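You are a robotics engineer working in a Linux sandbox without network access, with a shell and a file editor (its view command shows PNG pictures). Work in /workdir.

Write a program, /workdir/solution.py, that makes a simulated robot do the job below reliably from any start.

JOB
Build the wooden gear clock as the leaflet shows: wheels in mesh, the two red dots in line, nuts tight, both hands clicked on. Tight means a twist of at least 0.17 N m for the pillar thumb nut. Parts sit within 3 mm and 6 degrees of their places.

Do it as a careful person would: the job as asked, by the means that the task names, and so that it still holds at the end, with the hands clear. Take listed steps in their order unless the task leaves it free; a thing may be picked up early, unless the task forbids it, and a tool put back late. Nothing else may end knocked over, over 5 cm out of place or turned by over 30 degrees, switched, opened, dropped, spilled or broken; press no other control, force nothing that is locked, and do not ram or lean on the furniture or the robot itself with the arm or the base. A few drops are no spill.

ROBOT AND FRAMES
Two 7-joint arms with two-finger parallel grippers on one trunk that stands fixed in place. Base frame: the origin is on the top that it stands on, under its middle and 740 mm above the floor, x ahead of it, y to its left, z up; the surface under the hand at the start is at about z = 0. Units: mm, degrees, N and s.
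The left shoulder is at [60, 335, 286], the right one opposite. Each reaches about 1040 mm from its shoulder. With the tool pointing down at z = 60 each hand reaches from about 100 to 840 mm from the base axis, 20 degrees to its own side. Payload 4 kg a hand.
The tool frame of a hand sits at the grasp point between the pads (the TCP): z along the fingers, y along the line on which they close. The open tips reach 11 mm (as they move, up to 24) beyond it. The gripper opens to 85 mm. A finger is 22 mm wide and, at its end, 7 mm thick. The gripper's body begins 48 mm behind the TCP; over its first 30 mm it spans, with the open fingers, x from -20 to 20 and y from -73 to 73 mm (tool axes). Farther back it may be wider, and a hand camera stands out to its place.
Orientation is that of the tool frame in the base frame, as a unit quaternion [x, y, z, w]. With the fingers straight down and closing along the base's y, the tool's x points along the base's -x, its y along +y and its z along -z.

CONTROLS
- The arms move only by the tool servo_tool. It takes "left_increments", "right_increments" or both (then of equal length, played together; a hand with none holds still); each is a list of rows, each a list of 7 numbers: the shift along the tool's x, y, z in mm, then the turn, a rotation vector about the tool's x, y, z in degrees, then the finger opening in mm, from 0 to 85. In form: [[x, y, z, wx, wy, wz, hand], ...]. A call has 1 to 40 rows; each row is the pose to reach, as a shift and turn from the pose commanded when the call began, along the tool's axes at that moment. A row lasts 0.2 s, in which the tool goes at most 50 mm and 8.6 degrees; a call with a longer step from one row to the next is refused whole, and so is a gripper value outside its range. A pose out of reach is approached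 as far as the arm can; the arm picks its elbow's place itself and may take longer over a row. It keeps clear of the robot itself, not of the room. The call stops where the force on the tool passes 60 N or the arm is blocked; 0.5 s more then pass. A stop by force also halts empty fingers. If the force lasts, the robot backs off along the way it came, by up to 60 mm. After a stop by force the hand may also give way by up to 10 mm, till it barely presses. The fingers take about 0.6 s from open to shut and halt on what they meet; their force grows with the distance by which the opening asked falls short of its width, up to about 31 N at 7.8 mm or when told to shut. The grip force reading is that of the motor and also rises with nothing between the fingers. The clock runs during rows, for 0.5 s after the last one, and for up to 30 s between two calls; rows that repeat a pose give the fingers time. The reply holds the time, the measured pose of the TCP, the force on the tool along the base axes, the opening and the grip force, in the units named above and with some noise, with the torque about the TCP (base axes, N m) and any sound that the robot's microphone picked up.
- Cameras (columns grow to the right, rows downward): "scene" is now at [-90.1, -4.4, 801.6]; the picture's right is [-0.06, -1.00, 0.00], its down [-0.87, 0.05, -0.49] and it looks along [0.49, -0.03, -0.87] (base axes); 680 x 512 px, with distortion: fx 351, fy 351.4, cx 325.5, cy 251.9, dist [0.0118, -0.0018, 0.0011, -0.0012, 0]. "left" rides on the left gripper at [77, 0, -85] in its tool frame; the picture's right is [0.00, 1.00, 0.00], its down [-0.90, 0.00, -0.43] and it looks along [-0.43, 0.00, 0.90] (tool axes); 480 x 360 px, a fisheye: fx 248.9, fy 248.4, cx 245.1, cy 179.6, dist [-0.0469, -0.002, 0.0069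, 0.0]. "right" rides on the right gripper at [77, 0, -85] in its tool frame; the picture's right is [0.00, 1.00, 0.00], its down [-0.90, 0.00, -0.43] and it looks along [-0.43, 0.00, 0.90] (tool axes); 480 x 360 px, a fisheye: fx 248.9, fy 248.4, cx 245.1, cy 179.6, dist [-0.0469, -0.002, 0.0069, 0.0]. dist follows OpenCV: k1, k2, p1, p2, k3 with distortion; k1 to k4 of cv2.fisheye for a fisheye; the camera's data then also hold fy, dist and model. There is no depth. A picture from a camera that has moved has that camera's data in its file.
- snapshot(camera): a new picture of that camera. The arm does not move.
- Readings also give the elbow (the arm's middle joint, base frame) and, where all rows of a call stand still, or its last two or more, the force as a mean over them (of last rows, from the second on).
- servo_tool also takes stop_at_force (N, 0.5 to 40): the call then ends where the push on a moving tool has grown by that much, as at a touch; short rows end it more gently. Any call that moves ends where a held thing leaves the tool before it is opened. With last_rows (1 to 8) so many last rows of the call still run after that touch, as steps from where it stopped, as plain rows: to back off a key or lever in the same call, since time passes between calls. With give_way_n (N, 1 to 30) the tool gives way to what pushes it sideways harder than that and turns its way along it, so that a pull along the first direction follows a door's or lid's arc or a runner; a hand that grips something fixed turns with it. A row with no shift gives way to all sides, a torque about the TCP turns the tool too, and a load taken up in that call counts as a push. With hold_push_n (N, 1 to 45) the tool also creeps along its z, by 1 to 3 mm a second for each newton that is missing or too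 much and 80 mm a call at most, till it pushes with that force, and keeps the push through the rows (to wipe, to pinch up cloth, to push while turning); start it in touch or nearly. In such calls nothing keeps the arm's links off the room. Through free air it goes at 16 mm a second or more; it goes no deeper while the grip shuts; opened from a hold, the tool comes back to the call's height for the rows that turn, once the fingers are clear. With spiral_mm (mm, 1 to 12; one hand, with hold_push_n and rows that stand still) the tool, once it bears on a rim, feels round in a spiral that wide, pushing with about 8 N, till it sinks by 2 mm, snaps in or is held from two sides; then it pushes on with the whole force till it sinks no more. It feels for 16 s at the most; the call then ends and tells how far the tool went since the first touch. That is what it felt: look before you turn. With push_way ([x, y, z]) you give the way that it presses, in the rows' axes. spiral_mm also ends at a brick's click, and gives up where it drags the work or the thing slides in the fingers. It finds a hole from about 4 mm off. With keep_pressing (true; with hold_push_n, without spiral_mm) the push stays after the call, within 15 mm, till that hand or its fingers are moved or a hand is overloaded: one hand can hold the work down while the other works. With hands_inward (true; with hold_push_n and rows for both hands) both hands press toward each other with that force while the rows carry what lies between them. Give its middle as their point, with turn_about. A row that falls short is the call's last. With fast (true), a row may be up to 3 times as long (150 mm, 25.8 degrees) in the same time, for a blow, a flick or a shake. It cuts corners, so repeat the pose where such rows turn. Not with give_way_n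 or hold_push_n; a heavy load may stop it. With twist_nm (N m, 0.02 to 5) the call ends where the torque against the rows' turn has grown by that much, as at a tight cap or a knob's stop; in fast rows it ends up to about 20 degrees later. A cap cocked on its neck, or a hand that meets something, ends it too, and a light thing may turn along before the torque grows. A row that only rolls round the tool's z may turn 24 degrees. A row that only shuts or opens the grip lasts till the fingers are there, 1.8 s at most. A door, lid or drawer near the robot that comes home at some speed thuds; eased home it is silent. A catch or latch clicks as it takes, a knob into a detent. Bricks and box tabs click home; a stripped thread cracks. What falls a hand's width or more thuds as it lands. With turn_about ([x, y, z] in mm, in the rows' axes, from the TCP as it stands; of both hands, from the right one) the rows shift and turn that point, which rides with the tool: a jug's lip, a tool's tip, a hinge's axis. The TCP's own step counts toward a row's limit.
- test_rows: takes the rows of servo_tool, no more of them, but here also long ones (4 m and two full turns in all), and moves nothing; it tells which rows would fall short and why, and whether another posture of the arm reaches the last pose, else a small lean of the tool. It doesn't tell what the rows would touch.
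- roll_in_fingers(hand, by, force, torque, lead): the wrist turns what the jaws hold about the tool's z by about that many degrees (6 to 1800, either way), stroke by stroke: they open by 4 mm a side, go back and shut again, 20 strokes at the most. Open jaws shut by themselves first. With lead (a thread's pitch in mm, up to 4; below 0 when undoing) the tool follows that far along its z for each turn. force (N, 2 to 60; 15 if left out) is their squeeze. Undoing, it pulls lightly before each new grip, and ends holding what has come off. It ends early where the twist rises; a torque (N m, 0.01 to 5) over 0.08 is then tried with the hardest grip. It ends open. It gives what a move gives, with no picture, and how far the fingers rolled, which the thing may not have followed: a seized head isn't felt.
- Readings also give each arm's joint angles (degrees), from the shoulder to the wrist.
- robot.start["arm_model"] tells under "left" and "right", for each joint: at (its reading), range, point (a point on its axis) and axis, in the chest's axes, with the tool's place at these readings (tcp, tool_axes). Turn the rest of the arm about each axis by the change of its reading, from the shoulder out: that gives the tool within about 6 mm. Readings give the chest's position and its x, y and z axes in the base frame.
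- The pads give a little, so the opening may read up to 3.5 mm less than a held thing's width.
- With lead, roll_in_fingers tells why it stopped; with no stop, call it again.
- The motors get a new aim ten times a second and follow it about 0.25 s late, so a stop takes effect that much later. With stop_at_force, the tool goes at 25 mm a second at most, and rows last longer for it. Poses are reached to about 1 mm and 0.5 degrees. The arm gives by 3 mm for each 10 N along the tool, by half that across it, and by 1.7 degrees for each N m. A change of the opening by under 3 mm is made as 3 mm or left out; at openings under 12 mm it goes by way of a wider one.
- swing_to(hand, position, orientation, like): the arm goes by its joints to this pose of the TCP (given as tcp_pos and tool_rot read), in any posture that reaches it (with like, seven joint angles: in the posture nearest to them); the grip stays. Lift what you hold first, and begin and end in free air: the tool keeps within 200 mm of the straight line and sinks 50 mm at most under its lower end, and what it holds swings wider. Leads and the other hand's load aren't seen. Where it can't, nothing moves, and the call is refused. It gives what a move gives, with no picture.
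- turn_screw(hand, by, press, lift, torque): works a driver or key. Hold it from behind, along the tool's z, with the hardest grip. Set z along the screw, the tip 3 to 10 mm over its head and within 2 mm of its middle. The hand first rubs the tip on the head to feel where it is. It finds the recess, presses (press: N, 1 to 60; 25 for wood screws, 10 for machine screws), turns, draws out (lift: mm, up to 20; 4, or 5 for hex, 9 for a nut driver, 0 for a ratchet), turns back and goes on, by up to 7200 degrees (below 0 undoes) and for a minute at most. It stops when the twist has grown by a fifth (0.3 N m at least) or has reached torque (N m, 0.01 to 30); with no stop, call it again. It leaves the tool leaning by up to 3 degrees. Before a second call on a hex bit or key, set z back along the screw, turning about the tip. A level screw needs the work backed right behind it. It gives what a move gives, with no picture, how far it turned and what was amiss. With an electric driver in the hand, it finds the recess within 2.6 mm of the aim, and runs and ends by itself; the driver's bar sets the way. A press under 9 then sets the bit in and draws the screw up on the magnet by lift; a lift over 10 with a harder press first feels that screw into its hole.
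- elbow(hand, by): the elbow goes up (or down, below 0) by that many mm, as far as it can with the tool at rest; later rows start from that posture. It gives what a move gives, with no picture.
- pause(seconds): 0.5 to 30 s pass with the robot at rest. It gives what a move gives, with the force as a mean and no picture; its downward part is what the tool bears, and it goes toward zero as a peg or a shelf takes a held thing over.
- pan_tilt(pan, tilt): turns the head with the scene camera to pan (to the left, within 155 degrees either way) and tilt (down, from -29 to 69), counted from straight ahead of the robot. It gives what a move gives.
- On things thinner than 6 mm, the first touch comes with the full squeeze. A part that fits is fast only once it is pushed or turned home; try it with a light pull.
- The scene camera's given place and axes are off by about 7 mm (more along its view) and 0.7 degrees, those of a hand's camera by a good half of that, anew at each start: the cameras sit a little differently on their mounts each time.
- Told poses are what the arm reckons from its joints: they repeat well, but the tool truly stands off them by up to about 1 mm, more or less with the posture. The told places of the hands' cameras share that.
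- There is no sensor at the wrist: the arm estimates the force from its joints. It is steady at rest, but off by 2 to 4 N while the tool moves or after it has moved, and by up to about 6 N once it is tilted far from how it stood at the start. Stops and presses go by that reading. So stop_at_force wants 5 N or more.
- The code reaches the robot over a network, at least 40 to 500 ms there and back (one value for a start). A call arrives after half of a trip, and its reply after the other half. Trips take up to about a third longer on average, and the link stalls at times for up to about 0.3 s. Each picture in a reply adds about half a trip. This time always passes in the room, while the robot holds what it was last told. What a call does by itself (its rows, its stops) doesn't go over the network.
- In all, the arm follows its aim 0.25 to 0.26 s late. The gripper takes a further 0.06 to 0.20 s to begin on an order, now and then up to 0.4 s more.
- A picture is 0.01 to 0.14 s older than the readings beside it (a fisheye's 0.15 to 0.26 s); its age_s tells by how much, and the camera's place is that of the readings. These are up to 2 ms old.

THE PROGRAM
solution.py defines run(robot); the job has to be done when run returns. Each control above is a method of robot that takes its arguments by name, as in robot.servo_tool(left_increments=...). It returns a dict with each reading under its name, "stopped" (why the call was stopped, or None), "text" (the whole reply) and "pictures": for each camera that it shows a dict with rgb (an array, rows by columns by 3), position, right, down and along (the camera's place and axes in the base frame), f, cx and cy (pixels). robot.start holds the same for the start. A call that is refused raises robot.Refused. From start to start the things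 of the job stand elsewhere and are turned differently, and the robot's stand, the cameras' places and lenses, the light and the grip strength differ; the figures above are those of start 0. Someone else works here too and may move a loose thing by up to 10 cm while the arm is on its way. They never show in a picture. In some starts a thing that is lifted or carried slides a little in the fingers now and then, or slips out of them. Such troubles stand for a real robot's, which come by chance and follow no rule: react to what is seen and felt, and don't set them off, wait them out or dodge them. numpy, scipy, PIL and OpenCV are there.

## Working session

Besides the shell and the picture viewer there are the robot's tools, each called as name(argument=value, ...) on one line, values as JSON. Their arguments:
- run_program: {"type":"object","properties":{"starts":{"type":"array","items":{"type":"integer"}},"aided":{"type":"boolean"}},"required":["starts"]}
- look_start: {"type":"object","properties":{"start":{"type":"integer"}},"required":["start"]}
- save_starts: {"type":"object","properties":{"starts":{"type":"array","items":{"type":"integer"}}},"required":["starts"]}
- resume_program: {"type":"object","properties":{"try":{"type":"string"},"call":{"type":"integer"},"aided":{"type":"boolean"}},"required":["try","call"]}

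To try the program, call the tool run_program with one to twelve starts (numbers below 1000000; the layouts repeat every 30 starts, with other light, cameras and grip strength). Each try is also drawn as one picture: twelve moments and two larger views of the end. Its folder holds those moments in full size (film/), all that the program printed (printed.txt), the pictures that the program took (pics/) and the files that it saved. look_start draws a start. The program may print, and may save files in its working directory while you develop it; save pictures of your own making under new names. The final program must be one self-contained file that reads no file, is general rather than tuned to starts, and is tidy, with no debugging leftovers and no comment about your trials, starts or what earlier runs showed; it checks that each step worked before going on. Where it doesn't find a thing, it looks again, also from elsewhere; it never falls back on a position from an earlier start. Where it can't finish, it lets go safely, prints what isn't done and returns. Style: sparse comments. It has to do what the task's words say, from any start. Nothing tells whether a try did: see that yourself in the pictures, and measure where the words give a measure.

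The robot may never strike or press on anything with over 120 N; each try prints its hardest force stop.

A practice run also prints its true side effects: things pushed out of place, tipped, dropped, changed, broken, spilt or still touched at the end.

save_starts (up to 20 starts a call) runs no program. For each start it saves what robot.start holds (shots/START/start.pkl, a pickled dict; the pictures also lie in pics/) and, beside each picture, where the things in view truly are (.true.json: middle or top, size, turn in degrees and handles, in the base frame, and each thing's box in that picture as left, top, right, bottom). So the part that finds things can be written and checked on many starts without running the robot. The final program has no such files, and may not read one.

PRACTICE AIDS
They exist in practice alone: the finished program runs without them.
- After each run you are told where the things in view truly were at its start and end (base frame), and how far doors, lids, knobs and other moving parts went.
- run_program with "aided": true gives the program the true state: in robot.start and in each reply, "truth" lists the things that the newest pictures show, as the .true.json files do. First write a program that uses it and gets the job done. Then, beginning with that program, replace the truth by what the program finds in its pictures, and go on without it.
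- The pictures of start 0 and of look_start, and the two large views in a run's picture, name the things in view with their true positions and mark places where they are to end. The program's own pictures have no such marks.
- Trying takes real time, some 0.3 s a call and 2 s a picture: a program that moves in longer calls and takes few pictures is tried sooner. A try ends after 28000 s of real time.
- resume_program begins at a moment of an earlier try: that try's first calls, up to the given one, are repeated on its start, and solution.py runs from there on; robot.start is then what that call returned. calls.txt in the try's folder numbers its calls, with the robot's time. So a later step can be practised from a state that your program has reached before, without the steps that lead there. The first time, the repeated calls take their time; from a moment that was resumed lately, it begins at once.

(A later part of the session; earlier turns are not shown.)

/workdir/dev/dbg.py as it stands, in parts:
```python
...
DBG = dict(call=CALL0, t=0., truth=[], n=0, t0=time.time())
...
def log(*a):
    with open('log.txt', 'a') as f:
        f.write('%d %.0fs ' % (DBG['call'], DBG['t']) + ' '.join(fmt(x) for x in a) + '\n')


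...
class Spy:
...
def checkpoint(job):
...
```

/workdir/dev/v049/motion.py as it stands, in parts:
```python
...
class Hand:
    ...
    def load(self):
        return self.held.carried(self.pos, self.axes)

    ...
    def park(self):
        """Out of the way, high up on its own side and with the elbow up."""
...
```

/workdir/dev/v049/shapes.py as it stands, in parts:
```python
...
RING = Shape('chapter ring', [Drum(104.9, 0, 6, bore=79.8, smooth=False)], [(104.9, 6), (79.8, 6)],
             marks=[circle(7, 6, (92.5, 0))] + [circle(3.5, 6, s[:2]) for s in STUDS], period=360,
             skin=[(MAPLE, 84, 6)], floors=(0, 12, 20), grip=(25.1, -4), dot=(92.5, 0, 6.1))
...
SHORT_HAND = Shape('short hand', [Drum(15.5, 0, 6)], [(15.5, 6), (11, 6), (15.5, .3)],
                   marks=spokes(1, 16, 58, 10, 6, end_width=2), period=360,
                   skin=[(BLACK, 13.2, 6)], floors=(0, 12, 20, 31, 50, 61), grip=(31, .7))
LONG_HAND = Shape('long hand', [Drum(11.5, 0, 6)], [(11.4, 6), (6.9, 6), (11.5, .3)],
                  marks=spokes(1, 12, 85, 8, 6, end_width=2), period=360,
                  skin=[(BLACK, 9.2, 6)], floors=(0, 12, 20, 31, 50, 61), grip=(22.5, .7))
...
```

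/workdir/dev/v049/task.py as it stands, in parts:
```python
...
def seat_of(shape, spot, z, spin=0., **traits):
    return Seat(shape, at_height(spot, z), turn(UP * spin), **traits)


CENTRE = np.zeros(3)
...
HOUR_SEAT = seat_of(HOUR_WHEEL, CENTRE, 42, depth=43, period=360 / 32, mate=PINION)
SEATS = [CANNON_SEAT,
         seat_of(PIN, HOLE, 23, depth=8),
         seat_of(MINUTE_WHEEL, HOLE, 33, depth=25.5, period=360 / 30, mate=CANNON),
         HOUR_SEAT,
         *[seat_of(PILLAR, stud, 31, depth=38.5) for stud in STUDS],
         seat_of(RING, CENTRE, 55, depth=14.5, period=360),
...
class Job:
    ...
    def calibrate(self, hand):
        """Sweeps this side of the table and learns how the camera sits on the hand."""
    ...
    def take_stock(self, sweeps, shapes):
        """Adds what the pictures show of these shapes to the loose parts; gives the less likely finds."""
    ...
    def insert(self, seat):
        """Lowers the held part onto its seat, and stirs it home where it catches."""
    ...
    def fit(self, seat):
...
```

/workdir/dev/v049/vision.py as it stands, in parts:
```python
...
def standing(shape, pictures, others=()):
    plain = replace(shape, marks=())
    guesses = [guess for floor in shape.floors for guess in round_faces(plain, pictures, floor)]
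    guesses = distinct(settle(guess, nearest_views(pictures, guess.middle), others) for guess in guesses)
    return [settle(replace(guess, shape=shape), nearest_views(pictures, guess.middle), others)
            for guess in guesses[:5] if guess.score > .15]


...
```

View /workdir/v/228.png

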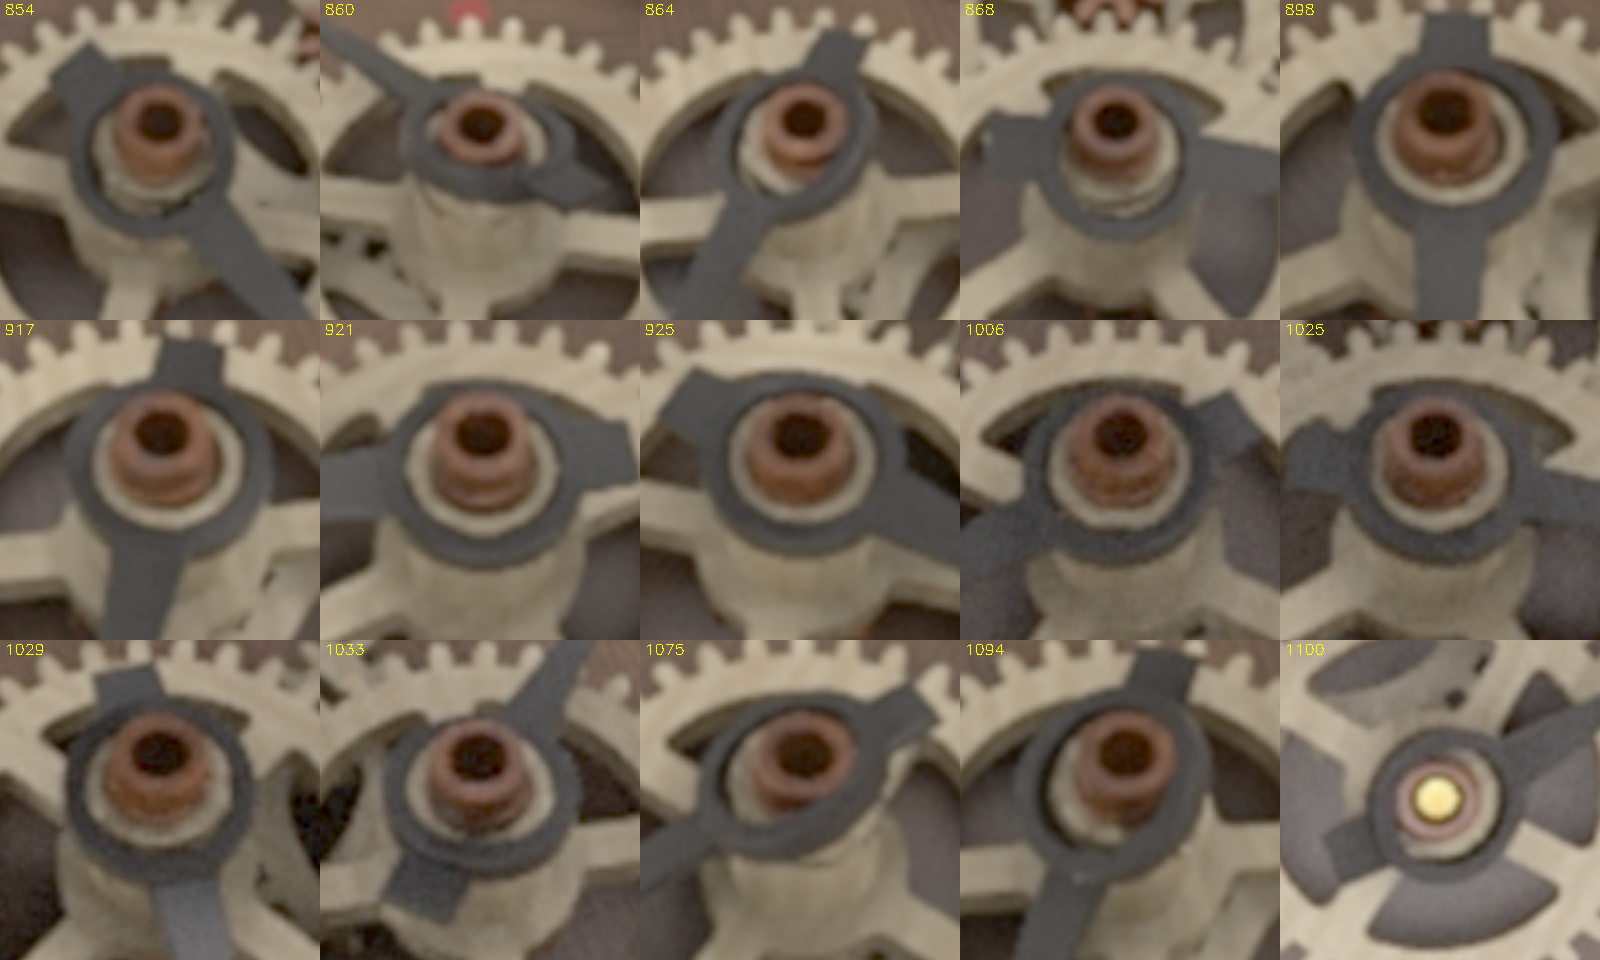

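View /workdir/v/229.png

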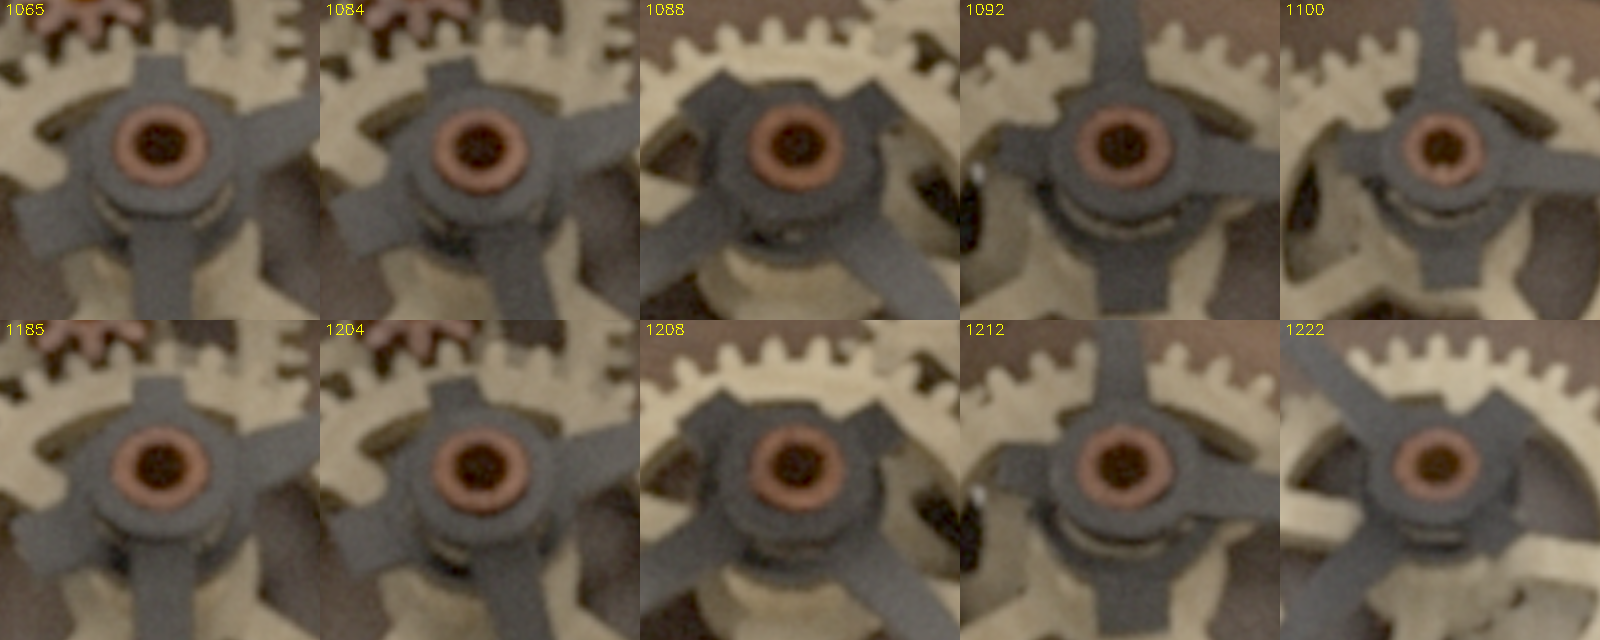

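View /workdir/v/a.png

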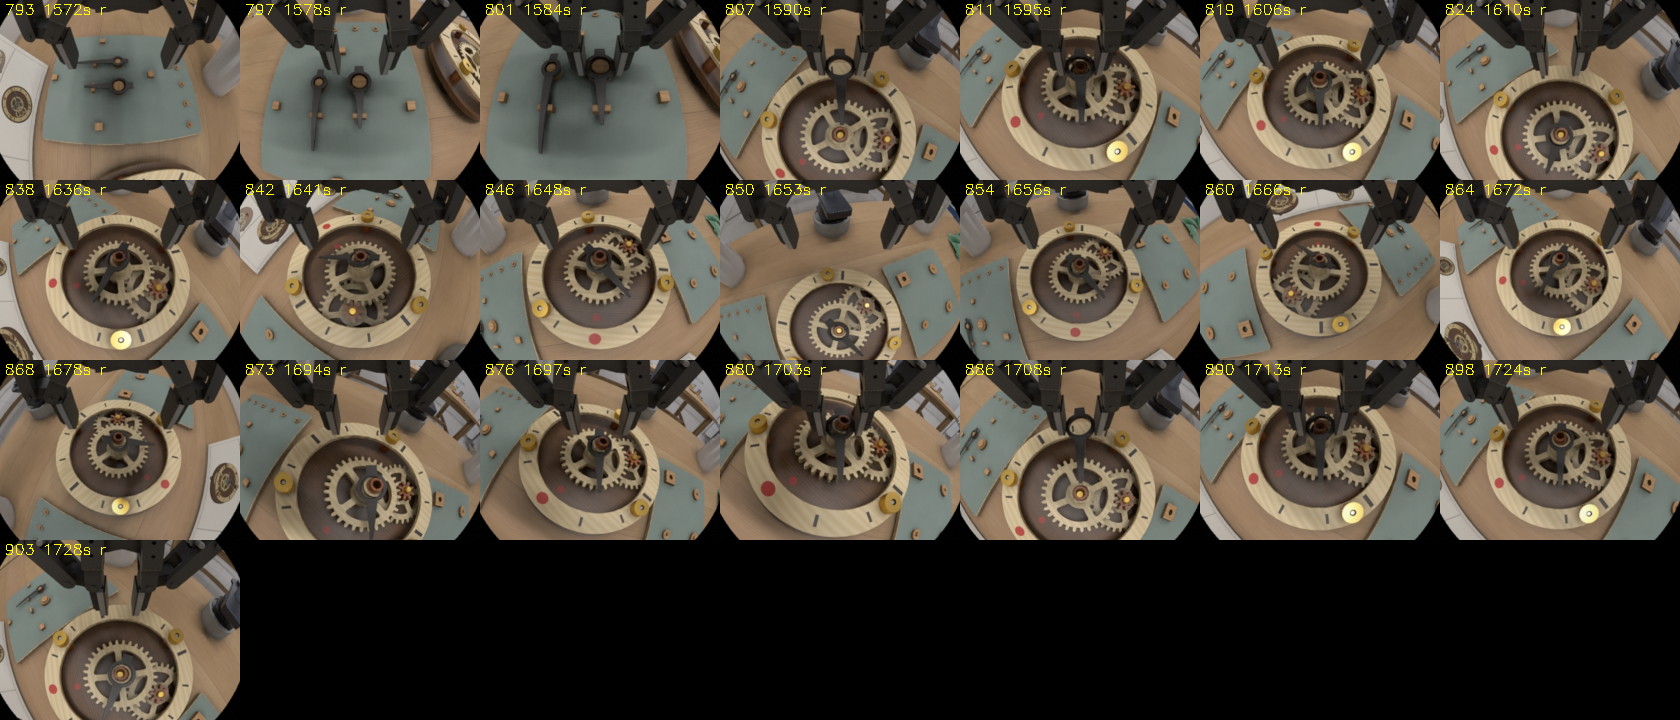

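```bash
cd /workdir; for d in runs/04[01]_*; do echo "== $d"; awk '/DONE thumb nut/{n++} n>=3' $d/log.txt | grep "pressed\|rise\|TROUBLE" | cut -c1-150 | awk '!(/rise/ && last==$4$5$6){print} {last=$4$5$6}' | head -9; done | cut -c1-135 | head -120; cat dev/dbg.py | head -80
```

```text
== runs/040_start121
== runs/040_start122
733 1529s    rise [0.30 -0.07 1.48] [-0.50 -0.30 2.70] True
747 1547s pressed 14 [0.23 0.39 1.62] [-0.40 -0.90 3.10] True []
749 1552s pressed 24 [0.33 1.29 0.82] [-0.10 -0.10 2.70] True [heard: snap]
784 1599s    rise [0.69 0.70 6.33] [0.70 -0.60 2.30] True
785 1603s    rise [0.78 0.59 6.33] [-0.40 -1.60 6.10] False
786 1608s    rise [-0.05 0.61 6.23] [0.00 -1.20 7.00] False
787 1612s    rise [-0.05 -0.29 1.43] [-0.70 -1.40 6.80] False
805 1637s pressed 14 [0.14 0.85 -2.36] [-0.30 -3.30 13.0] False [heard: snap]
== runs/040_start124
== runs/040_start126
749 1427s    rise [0.61 0.74 0.87] [-1.50 -1.50 5.60] False
763 1443s pressed 14 [0.51 1.11 0.02] [-0.30 -0.80 -0.40] True [heard: snap]
798 1497s    rise [0.67 0.25 0.91] [0.60 0.20 1.00] True
812 1515s pressed 14 [0.73 0.30 -1.55] [-0.80 -0.70 0.20] True [heard: snap]
== runs/040_start127
737 1555s    rise [0.10 0.39 0.66] [0.20 0.60 1.70] True
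751 1574s pressed 14 [0.54 0.76 0.76] [-0.20 0.70 3.30] True []
753 1579s pressed 24 [0.54 0.76 -0.64] [0.80 0.90 4.10] True [heard: snap]
788 1624s    rise [0.23 -0.27 5.90] [1.00 1.00 2.40] True
789 1629s    rise [0.03 0.43 5.90] [0.10 0.50 6.10] False
790 1633s    rise [0.62 0.74 5.60] [-0.20 0.90 7.10] False
791 1638s    rise [-0.28 0.14 5.90] [0.20 -0.30 7.40] False
792 1642s    rise [0.45 -1.01 1.00] [1.10 1.60 5.20] False
806 1664s pressed 14 [0.43 0.70 -0.17] [1.60 0.50 1.90] True []
== runs/040_start129
759 1367s    rise [0.53 0.76 0.74] [-2.30 1.20 1.00] True
773 1381s pressed 14 [-0.07 0.73 -0.17] [-1.10 0.90 2.30] True []
775 1386s pressed 24 [0.53 1.53 -2.07] [-3.30 -3.10 19.5] False [heard: snap]
810 1424s    rise [-0.10 0.07 -0.89] [-2.40 1.50 3.30] False
828 1444s pressed 14 [0.39 0.48 -2.23] [-3.30 0.30 11.7] False []
830 1448s pressed 24 [-0.41 0.58 -2.73] [-1.20 0.80 2.30] True [heard: snap]
== runs/040_start132
== runs/040_start134
999 2044s    rise [0.64 0.67 5.82] [2.70 0.60 -1.10] True
1000 2048s    rise [0.78 1.08 1.42] [1.90 -0.40 6.20] False
1014 2067s pressed 14 [0.22 0.61 -0.53] [1.90 0.80 -1.50] True [heard: snap]
1045 2126s    rise [0.22 0.52 7.00] [0.90 -0.90 -1.60] True
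1046 2130s    rise [0.49 0.89 6.98] [0.60 -2.20 5.60] False
1047 2135s    rise [0.54 0.45 7.00] [1.00 -0.20 5.40] False
1048 2139s    rise [-0.08 0.29 7.09] [1.40 2.00 5.50] False
1049 2143s    rise [0.26 0.05 7.09] [1.00 0.80 7.10] False
1060 2164s TROUBLE long hand it does not go onto its seat
== runs/040_start136
706 1372s    rise [0.63 0.29 1.77] [-1.20 0.30 1.00] True
720 1388s pressed 14 [0.12 0.41 0.59] [-1.70 0.40 2.60] True []
722 1392s pressed 24 [0.02 0.71 -0.61] [-0.70 -0.30 4.00] True [heard: snap]
747 1420s TROUBLE long hand it slipped out of the fingers
799 1483s    rise [0.09 -0.52 6.03] [-0.80 0.40 2.30] True
800 1487s    rise [0.51 -0.21 1.93] [-1.80 -1.70 4.90] False
814 1505s pressed 14 [0.46 0.59 1.25] [-2.00 0.10 2.50] True []
816 1510s pressed 24 [0.46 0.49 0.15] [-1.40 -0.60 3.00] True [heard: snap]
== runs/040_start139
804 1485s    rise [0.49 0.53 1.46] [-0.90 0.30 1.00] True
818 1500s pressed 14 [0.29 0.52 0.22] [-1.70 1.10 2.10] True [heard: snap]
849 1535s    rise [0.83 0.19 7.50] [-0.10 0.50 1.30] True
850 1539s    rise [0.17 0.67 7.20] [3.20 -2.10 4.00] False
851 1543s    rise [0.45 -0.03 6.50] [-1.00 -0.50 8.60] False
852 1547s    rise [-0.26 0.20 5.80] [-0.80 -0.30 3.40] False
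853 1552s    rise [0.11 -0.85 1.60] [1.60 -1.90 6.30] False
867 1571s pressed 14 [0.49 0.93 -0.92] [0.80 0.90 3.40] True []
869 1575s pressed 24 [0.09 0.53 -2.02] [1.60 0.50 3.10] True [heard: snap]
== runs/040_start141
745 1536s    rise [0.03 0.17 4.71] [0.10 0.30 -0.90] True
746 1540s    rise [0.59 0.81 0.41] [-0.60 0.60 6.70] False
760 1559s pressed 14 [0.15 0.39 0.35] [-0.80 1.10 1.80] True []
762 1564s pressed 24 [0.45 0.89 -0.85] [-1.30 0.60 2.40] True [heard: snap]
797 1610s    rise [0.11 0.24 1.17] [-0.60 -1.00 -0.60] True
811 1631s pressed 14 [0.36 0.15 -1.31] [-0.40 -0.60 1.00] True []
813 1636s pressed 24 [0.46 0.95 -2.61] [-1.20 -0.40 2.40] True [heard: snap]
== runs/040_start142
769 1409s    rise [0.06 0.26 2.58] [-0.80 0.90 -0.10] True
770 1414s    rise [1.38 1.12 -0.22] [-0.60 -0.40 7.00] False
808 1454s    rise [-0.23 -0.27 6.21] [-0.70 1.10 0.00] True
809 1458s    rise [0.08 0.34 5.50] [-2.20 1.20 7.40] False
810 1463s    rise [0.13 0.21 5.30] [-2.60 0.90 4.90] False
811 1467s    rise [0.13 -0.09 4.70] [-2.00 1.20 7.40] False
812 1471s    rise [0.19 -0.24 4.41] [-1.40 -0.20 6.90] False
823 1488s TROUBLE long hand it does not go onto its seat
868 1541s    rise [-0.08 -0.17 -0.68] [-0.80 0.20 4.80] False
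== runs/041_start151
834 1548s TROUBLE short hand it slipped out of the fingers
887 1609s    rise [0.22 0.24 1.81] [-0.50 0.00 1.20] True
901 1624s pressed 14 [0.25 0.65 -1.37] [0.30 -0.90 12.3] False [heard: snap]
936 1660s    rise [0.26 0.58 4.50] [-0.20 0.00 1.10] True
937 1664s    rise [0.64 0.07 0.40] [0.30 0.60 5.50] False
951 1681s pressed 14 [0.49 0.01 -2.87] [-1.20 -1.50 12.7] False [heard: snap]
== runs/041_start153
== runs/041_start154
1362 2015s TROUBLE short hand it slipped out of the fingers
1432 2135s TROUBLE short hand the right hand cannot get at it
1469 2205s TROUBLE short hand the left hand cannot get at it
1505 2266s TROUBLE short hand the right hand cannot get at it
1541 2344s TROUBLE short hand the left hand cannot get at it
1577 2407s TROUBLE short hand the right hand cannot get at it
1614 2476s TROUBLE short hand the left hand cannot get at it
1650 2537s TROUBLE short hand the right hand cannot get at it
1686 2610s TROUBLE short hand the left hand cannot get at it
== runs/041_start158
== runs/041_start160
1263 2337s TROUBLE short hand it slipped out of the fingers
1339 2473s TROUBLE short hand the right hand cannot get at it
1376 2563s TROUBLE short hand the left hand cannot get at it
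1413 2639s TROUBLE short hand the right hand cannot get at it
1450 2728s TROUBLE short hand the left hand cannot get at it
1486 2800s TROUBLE short hand the right hand cannot get at it
1523 2888s TROUBLE short hand the left hand cannot get at it
1560 2962s TROUBLE short hand the right hand cannot get at it
1597 3050s TROUBLE short hand the left hand cannot get at it
== runs/041_start163
== runs/041_start167
853 1636s TROUBLE short hand it slipped out of the fingers
865 1652s pressed 14 [0.26 0.79 1.67] [0.00 -0.40 -0.20] True []
867 1657s pressed 24 [0.36 0.29 0.37] [-1.40 -0.80 1.60] True [heard: snap]
896 1690s TROUBLE long hand it slipped out of the fingers
949 1755s    rise [0.47 0.03 4.75] [-0.40 -0.90 -1.70] True
950 1759s    rise [0.43 0.52 0.85] [0.40 -0.80 6.20] False
964 1776s pressed 14 [0.44 1.10 -1.57] [-0.60 -1.00 10.4] False []
966 1781s pressed 24 [0.34 0.90 -2.17] [-0.60 0.30 0.60] True [heard: snap]


# ---- development only
import base64, pickle, time, traceback
DBG = dict(call=CALL0, t=0., truth=[], n=0, t0=time.time())
NAMES = {'back plate': 'walnut back plate', 'arbor pin': 'brass arbor pin', 'thumb nut': 'pillar thumb nut',
         'short hand': 'short black pointer', 'long hand': 'long black pointer'}


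def fmt(x):
    if isinstance(x, (float, np.floating)):
        return '%.2f' % x if abs(x) < 10 else '%.1f' % x
    if isinstance(x, (np.ndarray, list, tuple)):
        return '[' + ' '.join(fmt(v) for v in x) + ']'
    return str(x)


def log(*a):
    with open('log.txt', 'a') as f:
        f.write('%d %.0fs ' % (DBG['call'], DBG['t']) + ' '.join(fmt(x) for x in a) + '\n')


def err(part):
    name = NAMES.get(part.shape.name, part.shape.name)
    T = [t for t in DBG['truth'] if t['name'] == name]
    if not T:
        return ''
    mid = part.point([0, 0, 35]) if 'plate' in name else part.point([{'short hand': 17, 'long hand': 33}.get(part.shape.name, 0), 0, part.shape.height / 2])
    t = min(T, key=lambda t: np.linalg.norm(mid - t['centre']))
    return 'ERR' + fmt((mid - t['centre']).round(1)) + ' T%d' % t['tilt'] + (' S%.1f' % wrap(part.spin - t['yaw'] - 90, part.shape.period) if part.shape.period else '')


def nut_truth(robot, hand):
    if not DBG['truth']:
        return ''
    robot and robot.snapshot(camera=hand.side)
    return [(t['centre'], t['yaw']) for t in DBG['truth'] if ('nut' in t['name'] and apart(t['centre'], hand.pos) < 30) or 'plate' in t['name']]


def tag_picture(p):
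    p.call = DBG['call']
    DBG.setdefault('pics', {})[p.call] = dict(side=p.hand.side, tool=p.tool, truth=DBG['truth'])


def packed(p):
    return p and (p.shape.name, p.pos, p.axes, p.score)


def show(tag, p, parts, others=(), centre=None, prior=None):
    DBG.setdefault('cases', []).append(dict(tag=tag, call=p.call, mount=p.hand.mount.copy(), part=packed(parts[0]), prior=packed(prior), others=[packed(o) for o in others], built=[packed(b) for b in DBG['job'].built]))
    with open('cases.pkl', 'wb') as f:
        pickle.dump((DBG['pics'], DBG['cases']), f)
    c = p.project(parts[0].middle if centre is None else centre)
    r = 14 if centre is not None else max(14, parts[0].shape.radius, parts[0].shape.height / 2)
    half = float(np.clip(1.6 * r * p.pixels_per_mm(parts[0].middle), 35, 200))
    zoom = 160 / half
    M = np.array([[zoom, 0, zoom * (half - c[0])], [0, zoom, zoom * (half - c[1])]], float)
    im = cv2.warpAffine((255 * (p.rgb / 255) ** .8).astype(np.uint8), M, (320, 320), flags=cv2.INTER_CUBIC)
    for q in parts:
        for u, v in p.project(p.trace(q, others)[0]) @ M[:, :2].T + M[:, 2]:
            if 0 <= u < 319 and 0 <= v < 319:
                im[int(v):int(v) + 2, int(u):int(u) + 2] = (0, 255, 255)
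    im = np.ascontiguousarray(im[::-1, ::-1, ::-1])
    DBG['n'] += 1
    cv2.putText(im, '%d %s %.2f' % (DBG['call'], tag, parts[0].score), (4, 14), 0, .5, (0, 255, 255))
    DBG.setdefault('ims', []).append((DBG['call'], tag, cv2.imencode('.jpg', im)[1].tobytes()))
    with open('shown.pkl', 'wb') as f:
        pickle.dump(DBG['ims'], f)


CHANCE = {'cannon pinion': .25, 'arbor pin': .3, 'minute wheel': .35, 'hour wheel': .35, 'ring pillar': .15, 'chapter ring': .35, 'thumb nut': .22, 'short hand': .7, 'long hand': .7}


def maybe_drop(kw):
    import random
    job = DBG['job']
    hand, step = job.hand, len(SEATS) - len(job.todo)
    key = hand.side + '_increments'
    if not hand.held or key not in kw or len(kw) > 1:
        return False
```

```bash
cd /workdir; sed -n 80,200p dev/dbg.py; python3 - <<'E'
import json,glob
for f in glob.glob('/workdir/shots/0/pics/*scene*.true.json')+glob.glob('/workdir/shots/0/*scene*.true.json'):
    T=json.load(open(f))
    T=T if isinstance(T,list) else T.get('things',T)
    print([t for t in T if 'pointer' in t['name']])
E
```

```text
        return False
    if step not in DBG.setdefault('drops', {}):
        r = random.Random('%s %d %d' % (DBG['seed'], step, DROPS))
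        DBG['drops'][step] = [r.choice([0, 1, 1, 1, 1, 1, 1, 2, 3, 4]) if r.random() < CHANCE[hand.held.shape.name] else -1, r.random()]
    plan = DBG['drops'][step]
    plan[0] -= 1
    if plan[0] != -1:
        return False
    rows = kw[key][:1 + int(plan[1] * len(kw[key]))]
    kw[key] = rows + [rows[-1][:6] + [min(85., hand.gap + 8)]] * 4
    log('   DROP', hand.held.shape.name, len(rows), hand.aim[0] + hand.aim[1] @ rows[-1][:3])
    return True


class Spy:
    def __init__(self, robot):
        self.robot, self.start, self.Refused = robot, robot.start, robot.Refused
        DBG['truth'] = robot.start.get('truth', [])
        DBG['seed'] = SEED or int(np.asarray(robot.start['pictures']['scene']['rgb'])[::16, ::16].sum())
        log('seed', DBG['seed'])

    def __getattr__(self, name):
        def call(**kw):
            DBG['call'] += 1
            try:
                dropped = name == 'servo_tool' and DROPS and maybe_drop(kw)
                o = getattr(self.robot, name)(**kw)
                if dropped:
                    o = dict(o, stopped='the held thing left the tool')
            except self.Refused as e:
                log('REFUSED', name, e)
                raise
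            DBG['t'] = o.get('time', DBG['t'])
            if name == 'servo_tool':
                DBG['tq'] = {s: o[s + '_wrist_torque'][2] for s in ('left', 'right')}
            if name == 'snapshot':
                DBG['truth'] = o.get('truth', [])
            if name == 'test_rows':
                if 'fall short' in o['text']:
                    log('   ~', o['text'][o['text'].rfind('(row'):][:70].replace('\n', ' '))
            else:
                extra = [l for l in o['text'].splitlines() if l.startswith('heard') or 'short' in l[:60] or (l.startswith('stopped') and 'stop_at_force' not in kw)]
                if extra:
                    log('   !', name, ' | '.join(extra)[:260])
            return o
        return call


SHAPES = {s.name: s for s in (MINUTE_GEAR, PLATE, CANNON, PIN, PINION, MINUTE_WHEEL, HOUR_WHEEL, PILLAR, RING, NUT, SHORT_HAND, LONG_HAND)}


def checkpoint(job):
    pack = lambda p: (p.shape.name, p.pos.tolist(), p.axes.tolist(), float(p.score))
    state = dict(plate=pack(job.plate), levels={k: float(v) for k, v in job.levels.items()}, done=len(SEATS) - len(job.todo), built=[pack(p) for p in job.built],
                 loose=[pack(p) for p in job.loose], mounts=[h.mount.tolist() for h in job.hands], parked=[h.parked for h in job.hands], hand=job.hands.index(job.hand))
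    with open('states.txt', 'a') as f:
        f.write('%d %r\n' % (DBG['call'], state))
    log('== step', state['done'], job.todo[0].shape.name, 'real %.0f' % (time.time() - DBG['t0']))
    if DBG.pop('mid', False):
        job.last_seen = job.hand.pos if STATE['done'] != 10 else None
        job.vain_presses = 2 * (STATE['call'] == 893)
    if state['done'] >= STOP_AT:
        raise Trouble('dev stop')


def restore(job):
    global STATE, STOP_AT
    DBG['job'] = job
    if MIDS:
        STATE = MIDS[min(MIDS, key=lambda t: abs(t - job.robot.start['time']))]
        DBG['call'], DBG['mid'], STOP_AT = STATE['call'], True, STATE['done'] + 1 + (STATE['done'] == 5)
    if not STATE:
        return False
    unpack = lambda p: Part(SHAPES[p[0]], np.array(p[1]), np.array(p[2]), p[3])
    job.plate, job.levels, job.todo = unpack(STATE['plate']), STATE['levels'], SEATS[STATE['done']:]
    job.built, job.loose = [unpack(p) for p in STATE['built']], [unpack(p) for p in STATE['loose']]
    for h, m, k in zip(job.hands, STATE['mounts'], STATE['parked']):
        h.mount, h.parked = np.array(m), k
    job.origins = {SHAPES[k]: np.array(v) for k, v in STATE.get('origins', {}).items()}
    job.hand = job.hands[STATE.get('hand', int(STATE['parked'][0]))]
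    return True
[{'name': 'short black pointer', 'centre': [388.0, -199.0, 23.0], 'size': [31.0, 82.0, 6.0], 'yaw': -90.0, 'tilt': 0, 'foot_top_z': [20.0, 26.0], 'box': [383, 223, 396, 249]}, {'name': 'long black pointer', 'centre': [404.0, -251.0, 23.0], 'size': [21.0, 106.0, 6.0], 'yaw': -90.0, 'tilt': 0, 'foot_top_z': [20.0, 26.0], 'box': [403, 213, 413, 247]}]
```

```bash
cd /workdir; nproc; awk '/DONE thumb nut/{n++} n>=3' runs/041_start175/log.txt | grep "pressed\|TROUBLE\|seated\|inspected" | cut -c1-170 | head -40; grep -h "pressed" runs/0[34]*/log.txt | awk '{k=$4; s=/snap/; n[k]++; y[k]+=s} END{for(k in n) print k,n[k],y[k]}'
cat > dev/x4.py <<'E'


def truth_of(robot, hand, name):
    robot.snapshot(camera=hand.side)
    return [(t['centre'], t['yaw'], t['tilt'], t['foot_top_z']) for t in DBG['truth'] if name in t['name']]


def run(robot):
    robot = Spy(robot); job = Job(robot); DBG['job'] = job
    job.todo = [SEATS[0], replace(HOUR_SEAT, mate=None, period=0), SEATS[11], SEATS[12]]
    for hand in job.hands: hand.park()
    sweeps = [job.calibrate(hand) for hand in job.hands]
    job.take_stock(sweeps, [s.shape for s in job.todo])
    ring = standing(RING, sweeps[1])
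    job.fit(job.todo[0]); job.todo.pop(0)
    job.fit(job.todo[0]); job.todo.pop(0)
    job.todo.insert(0, seat_of(RING, CENTRE, 55))
    checkpoint(job)
E
grep -n "ring" runs/041_start175/log.txt | head -5
```

```text
2
730 1529s inspected right short hand [320.4 -349.7 18.4] 0.00 0.29 0.55 [0.55] ERR[-1.60 -0.60 -1.60] T0 S0.3
744 1550s TROUBLE short hand it slipped out of the fingers
748 1554s seated? [-0.27 -0.48 3.13] 0.00 -28.7 0.07 ERR[-136.9 -115.1 75.2] T180 S-48.0
752 1559s seated? [0.02 0.12 3.68] 0.00 -6.04 0.11 ERR[-132.9 -120.0 75.7] T180 S-25.3
756 1566s seated? [-0.04 -0.06 2.48] 0.00 -39.9 0.09 ERR[-137.2 -111.4 74.5] T180 S-59.0
775 1594s inspected left short hand [335.0 2.02 1.62] 0.00 70.3 0.73 [0.73] ERR[0.70 -1.00 1.60] T180 S179.3
806 1639s seated? [-0.40 0.12 0.52] 0.00 -21.3 0.35 ERR[0.90 1.20 5.40] T170 S177.8
810 1644s seated? [-0.87 -0.02 -1.63] 0.00 -25.9 0.46 ERR[-0.20 2.80 3.20] T170 S173.0
814 1652s seated? [-0.53 0.08 -2.61] 0.00 -12.2 0.48 ERR[2.40 -0.80 2.30] T170 S-173.2
814 1652s TROUBLE short hand it has not gone home
818 1655s seated? [-0.51 0.07 -2.77] 0.00 -12.3 0.49 ERR[2.40 -0.80 2.10] T170 S-173.4
822 1661s seated? [-0.39 0.28 0.77] 0.00 -14.6 0.36 ERR[2.20 -0.50 5.60] T170 S-175.2
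826 1668s seated? [-0.37 0.08 -2.84] 0.00 -17.5 0.54 ERR[1.70 0.50 2.00] T170 S-178.5
848 1710s inspected right short hand [218.8 -89.3 70.0] 11.9 -146.1 0.56 [0.44 0.10 0.10 0.56] ERR[1.30 0.20 -0.50] T170 S-179.1
878 1756s seated? [-0.15 -0.05 -0.52] 0.00 -2.05 0.63 ERR[0.90 0.80 0.50] T179 S179.9
886 1767s pressed 14 [0.97 0.99 -0.58] [-2.00 -0.10 1.90] True []
888 1772s pressed 24 [0.57 1.09 -0.38] [-0.30 0.60 1.90] True []
890 1777s pressed 38 [0.57 0.89 -0.58] [0.90 -0.40 3.70] True []
893 1780s TROUBLE short hand it has not clicked on
897 1783s seated? [-0.53 -0.10 0.81] 0.00 -22.9 0.43 ERR[0.70 1.60 4.90] T171 S174.9
901 1789s seated? [-0.82 -0.63 -1.47] 0.00 -29.5 0.50 ERR[-0.50 2.80 2.60] T171 S168.4
905 1796s seated? [-0.38 -0.57 -0.38] 0.00 -11.6 0.47 ERR[2.60 -1.70 3.70] T171 S-173.8
928 1836s inspected right short hand [218.5 -88.5 69.5] 15.2 -147.2 0.54 [0.38 0.07 0.10 0.54] ERR[1.30 0.70 -1.60] T171 S178.8
958 1883s seated? [-0.49 0.19 0.28] 0.00 0.12 0.62 ERR[1.30 0.90 -0.70] T172 S180.0
966 1895s pressed 14 [1.29 -0.98 -0.08] [3.90 -2.60 6.60] True []
968 1899s pressed 24 [-0.01 0.32 -1.48] [-0.70 1.10 1.70] True []
970 1905s pressed 38 [0.39 0.52 -1.28] [-1.40 -0.60 2.10] True []
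973 1908s TROUBLE short hand it has not clicked on
977 1911s seated? [-0.22 0.09 -0.63] 0.00 -5.48 0.61 ERR[-0.30 0.30 -0.60] T172 S-179.7
985 1923s pressed 14 [0.75 0.76 -0.67] [-1.20 0.90 2.30] True []
987 1928s pressed 24 [2.45 0.76 -0.17] [1.20 -0.50 4.60] True []
989 1933s pressed 38 [-0.15 0.06 -2.77] [-0.10 1.50 -0.60] True []
992 1936s TROUBLE short hand it has not clicked on
996 1940s seated? [-0.99 0.99 -3.56] 0.00 -27.5 0.60 ERR[-0.20 -0.40 -0.50] T170 S178.2
1000 1945s seated? [0.27 0.48 -4.84] 0.00 -29.4 0.50 ERR[0.60 -0.40 -1.80] T170 S176.1
1004 1952s seated? [-0.10 1.12 1.64] 0.00 -19.9 0.49 ERR[1.70 -2.00 4.70] T170 S-174.2
1012 1960s inspected right short hand [217.8 -86.3 67.9] 0.00 -152.2 0.53 [0.53] ERR[0.80 -0.20 -1.10] T170 S-178.2
1042 1996s seated? [0.02 -0.12 -0.09] 0.00 -0.58 0.52 ERR[0.70 0.20 -0.00] T170 S-178.9
1050 2007s pressed 14 [1.50 -0.17 2.09] [1.50 -1.70 6.10] True []
1052 2011s pressed 24 [-0.30 0.63 -0.61] [-2.40 1.80 3.50] True []
14 54 16
24 38 28
38 10 2
8:89 206s    stock chapter ring [352.9 -375.2 22.8] 0.55 0.98 ERR[-0.10 -0.20 -0.20] T0 S-0.1
10:89 206s    stock ring pillar [197.8 -355.3 26.2] 0.62 0.73 ERR[-0.20 -0.30 -0.80] T0
11:89 206s    stock ring pillar [197.7 -275.1 26.6] 1.25 0.73 ERR[-0.30 -0.10 -0.40] T0
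12:89 206s    stock ring pillar [197.8 -435.1 27.2] 1.38 0.72 ERR[-0.20 -0.10 0.20] T0
98:247 430s == step 4 ring pillar real 1121
```

```bash
cd /workdir; cat > dev/x4.py <<'E'


def truth_of(hand, name):
    hand.robot.snapshot(camera=hand.side)
    return [(t['centre'], t['yaw'], t['tilt'], t['foot_top_z']) for t in DBG['truth'] if name in t['name']]


plain_click = Job.click_on
plain_shift = Hand.shift


def noisy_shift(self, by, **options):
    plain_shift(self, by, **options)
    if options.get('stop_at_force', 0) >= 14:
        log('   after', self.gap, truth_of(self, 'pointer'))


def noisy_click(self, seat, part):
    checkpoint(self)
    log('   before', truth_of(self.hand, 'pointer'))
    plain_click(self, seat, part)


Job.click_on, Hand.shift = noisy_click, noisy_shift


def run(robot):
    robot = Spy(robot); job = Job(robot); DBG['job'] = job
    job.todo = [SEATS[0], replace(HOUR_SEAT, mate=None, period=0), seat_of(SHORT_HAND, CENTRE, 72, 35, depth=5, period=360), seat_of(LONG_HAND, CENTRE, 80, -80, depth=5, period=360)]
    for hand in job.hands: hand.park()
    sweeps = [job.calibrate(hand) for hand in job.hands]
    job.take_stock(sweeps, [s.shape for s in job.todo])
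    try:
        while job.todo:
            job.fit(job.todo[0]); job.todo.pop(0)
    except Trouble as t:
        log('END', t)
E
cd dev; python3 mk.py exp=x4.py tries=2
```

```text
2183 lines
```

resume_program(try="049_start228", call=1, aided=true)

```text
start 228: the program ran to its end; ended at 978 s after 519 calls; force stops 0; side effects: none; picture: runs/050_start228/film.png
truly, at the start (base frame, mm): walnut back plate middle [265.0, -64.0, 35.0], turned -91.0 degrees; brass arbor pin middle [294.0, 110.0, 30.0], turned -78.0 degrees; cannon pinion middle [342.0, 120.0, 44.0], turned -88.0 degrees; minute wheel middle [227.0, 226.0, 30.0], turned -88.0 degrees; hour wheel middle [349.0, 230.0, 38.0], turned -88.0 degrees; chapter ring middle [341.0, -325.0, 23.0], turned -89.0 degrees; ring pillar middle [184.0, -228.0, 27.0], turned -89.0 degrees; ring pillar middle [186.0, -308.0, 27.0], turned -89.0 degrees; ring pillar middle [188.0, -388.0, 27.0], turned -89.0 degrees; pillar thumb nut middle [185.0, -268.0, 21.0], turned -89.0 degrees; pillar thumb nut middle [172.0, -353.0, 19.0], turned -120.0 degrees; pillar thumb nut middle [135.0, -497.0, 6.0], turned -172.0 degrees; short black pointer middle [326.0, -299.0, 23.0], turned -89.0 degrees; long black pointer middle [343.0, -351.0, 23.0], turned -89.0 degrees; gear clock leaflet middle [568.0, -155.0, 133.0], turned -91.0 degrees; chapter ring board middle [301.0, -326.0, 12.0], turned -89.0 degrees
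truly, at the end (base frame, mm): walnut back plate middle [265.0, -64.0, 35.0], turned -91.0 degrees; brass arbor pin middle [294.0, 110.0, 30.0], turned -78.0 degrees; cannon pinion middle [265.0, -64.0, 59.0], turned -88.0 degrees; minute wheel middle [227.0, 226.0, 30.0], turned -88.0 degrees; hour wheel middle [264.0, -64.0, 60.0], turned -94.0 degrees; chapter ring middle [341.0, -325.0, 23.0], turned -89.0 degrees; ring pillar middle [184.0, -228.0, 27.0], turned -89.0 degrees; ring pillar middle [186.0, -308.0, 27.0], turned -89.0 degrees; ring pillar middle [188.0, -388.0, 27.0], turned -89.0 degrees; pillar thumb nut middle [185.0, -268.0, 21.0], turned -89.0 degrees; pillar thumb nut middle [172.0, -353.0, 19.0], turned -120.0 degrees; short black pointer middle [278.0, -54.0, 74.0], turned -55.0 degrees; long black pointer middle [269.0, -97.0, 82.0], turned -172.0 degrees; wheel rack middle [290.0, 183.0, 13.0], turned -88.0 degrees; chapter ring board middle [301.0, -326.0, 12.0], turned -89.0 degrees; gear clock leaflet middle [568.0, -155.0, 133.0], turned -91.0 degrees
```

```bash
cd /workdir; awk '/step 11/{n++} n>=1' runs/050_start228/log.txt | cut -c1-230 | grep -v "plate \[\|offset\|~"
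```

```text
371 770s == step 11 short hand real 1009
379 778s inspected right short hand [308.8 -299.2 21.4] 0.00 1.14 0.59 [0.59] ERR[-0.20 0.20 1.40] T0 S0.1
380 778s grip right 11.4 [308.8 -299.2 45.3] -178.9 0.00 0.00 31 to seat
383 784s hover [1.06 -0.74 0.07] 0.55 ERR[0.80 -0.30 1.50] T0 S1.1
385 789s closed 30.9 [0.17 -0.28 -0.37] [-0.20 0.50 -0.70] J [0 27 -8 141 18 13 -24]
387 790s in hand [-0.07 0.00 23.5] [-0.00 0.00 0.00] [-0.00 -0.00 0.01] 0.45 ERR[0.80 0.30 1.50] T0 S1.1
393 796s in hand [-0.07 0.00 23.5] [-0.00 0.00 0.00] [-0.00 -0.00 0.52] 0.50 ERR[0.10 0.50 1.90] T0 S0.7
393 796s    near [-0.14 -0.13 0.00] 0.42
397 801s in hand [-0.07 0.00 23.5] [0.00 -0.00 -0.00] [0.00 0.00 -0.15] 0.45 ERR[0.40 0.80 1.10] T0 S0.3
399 805s    rise [0.36 0.72 1.81] [-0.90 1.80 0.60] True
399 805s    rise [0.36 0.72 1.81] [-0.90 1.80 0.60] True
405 810s seated? [-0.27 0.41 0.48] 0.00 -0.39 0.53 ERR[0.50 -0.10 0.50] T0 S0.0
405 810s == step 11 short hand real 1055
406 810s    before [[[278.0 -54.0 75.0] -56.0 0 [72.0 78.0]] [[343.0 -351.0 23.0] -89.0 0 [20.0 26.0]]]
414 821s    ! servo_tool heard: snap
415 821s    after 24.4 [[[278.0 -54.0 74.0] -56.0 0 [71.0 77.0]] [[343.0 -351.0 23.0] -89.0 0 [20.0 26.0]]]
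415 821s pressed 14 [0.50 0.75 -1.19] [0.20 0.00 -0.10] True [heard: snap]
418 825s == step 12 long hand real 1070
426 832s inspected right long hand [310.4 -351.0 23.7] 0.00 1.26 0.54 [0.54] ERR[0.40 0.70 3.70] T0 S0.3
427 832s grip right 10.1 [310.4 -351.0 48.2] -178.7 0.00 0.00 22.5 to seat
430 837s hover [2.23 -1.10 0.08] 0.56 ERR[2.60 0.10 3.80] T0 S1.1
432 841s closed 13.7 [0.50 -0.68 1.95] [-0.70 1.80 5.60] J [-13 26 -9 141 18 14 -12]
432 841s    oops the fingers did not close on it
434 845s TROUBLE long hand the fingers did not close on it
438 849s seated? [-0.09 0.17 -2.50] 0.00 -31.3 0.14 ERR[-91.3 257.8 57.6] T0 S-114.0
442 853s seated? [-0.33 0.01 -3.06] 0.00 34.5 0.11 ERR[-56.3 264.2 57.0] T0 S-48.1
446 860s seated? [0.15 -0.03 -1.57] 0.00 -9.98 0.18 ERR[-79.4 254.6 58.5] T0 S-92.9
455 870s    stock long hand [311.1 -353.8 24.8] 0.41 0.50 ERR[1.10 -0.70 2.10] T0 S-0.2
455 870s    spare long hand [162.0 -378.1 5.41] 0.47 0.26 ERR[-183.5 -59.0 -17.8] T0 S-96.3
476 908s inspected right long hand [309.7 -353.1 20.3] 1.15 2.24 0.56 [0.43 0.43 0.12 0.27 0.56] ERR[-0.40 0.20 0.70] T0 S0.2
477 908s grip right 57.6 [309.4 -353.5 44.9] -177.7 0.00 -0.90 22.5 to seat
480 924s hover [0.43 0.20 0.03] 0.50 ERR[0.10 0.10 0.80] T0 S-0.2
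482 928s closed 21.2 [0.09 0.48 0.35] [-0.20 -0.10 1.70] J [-6 26 0 142 -3 12 11]
484 930s in hand [0.31 0.00 24.9] [-0.00 0.00 0.00] [0.00 0.00 0.10] 0.42 ERR[0.10 0.40 0.80] T0 S-0.3
490 938s in hand [0.31 0.00 24.9] [-0.00 -0.00 0.00] [0.00 0.00 -0.60] 0.39 ERR[-0.80 0.10 3.70] T2 S-0.2
490 938s    near [-0.11 0.05 0.00] 0.50
494 942s in hand [0.31 -0.00 24.9] [0.00 0.00 0.00] [-0.00 0.00 0.65] 0.31 ERR[-0.70 0.50 3.80] T2 S-0.8
496 946s    rise [0.49 -0.26 2.81] [-1.70 1.30 2.10] True
496 946s    rise [0.49 -0.26 2.81] [-1.70 1.30 2.10] True
497 950s    rise [0.77 -0.04 2.41] [-2.30 1.00 7.00] False
503 956s seated? [-0.30 -0.18 -0.81] 0.00 0.34 0.42 ERR[-1.10 -1.00 1.20] T6 S-0.5
503 956s == step 12 long hand real 1222
504 956s    before [[[278.0 -54.0 74.0] -56.0 0 [71.0 77.0]] [[270.0 -96.0 81.0] -170.0 6 [72.0 89.0]]]
513 970s    after 16.0 [[[278.0 -54.0 74.0] -55.0 0 [71.0 77.0]] [[270.0 -96.0 83.0] -171.0 0 [80.0 86.0]]]
513 970s pressed 14 [0.57 0.12 1.49] [-1.20 0.90 2.80] True []
515 974s    ! servo_tool heard: snap
516 974s    after 16.0 [[[278.0 -54.0 74.0] -55.0 0 [71.0 77.0]] [[269.0 -97.0 82.0] -172.0 0 [79.0 85.0]]]
516 974s pressed 24 [0.57 0.72 0.09] [-1.50 -0.70 0.90] True [heard: snap]
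```

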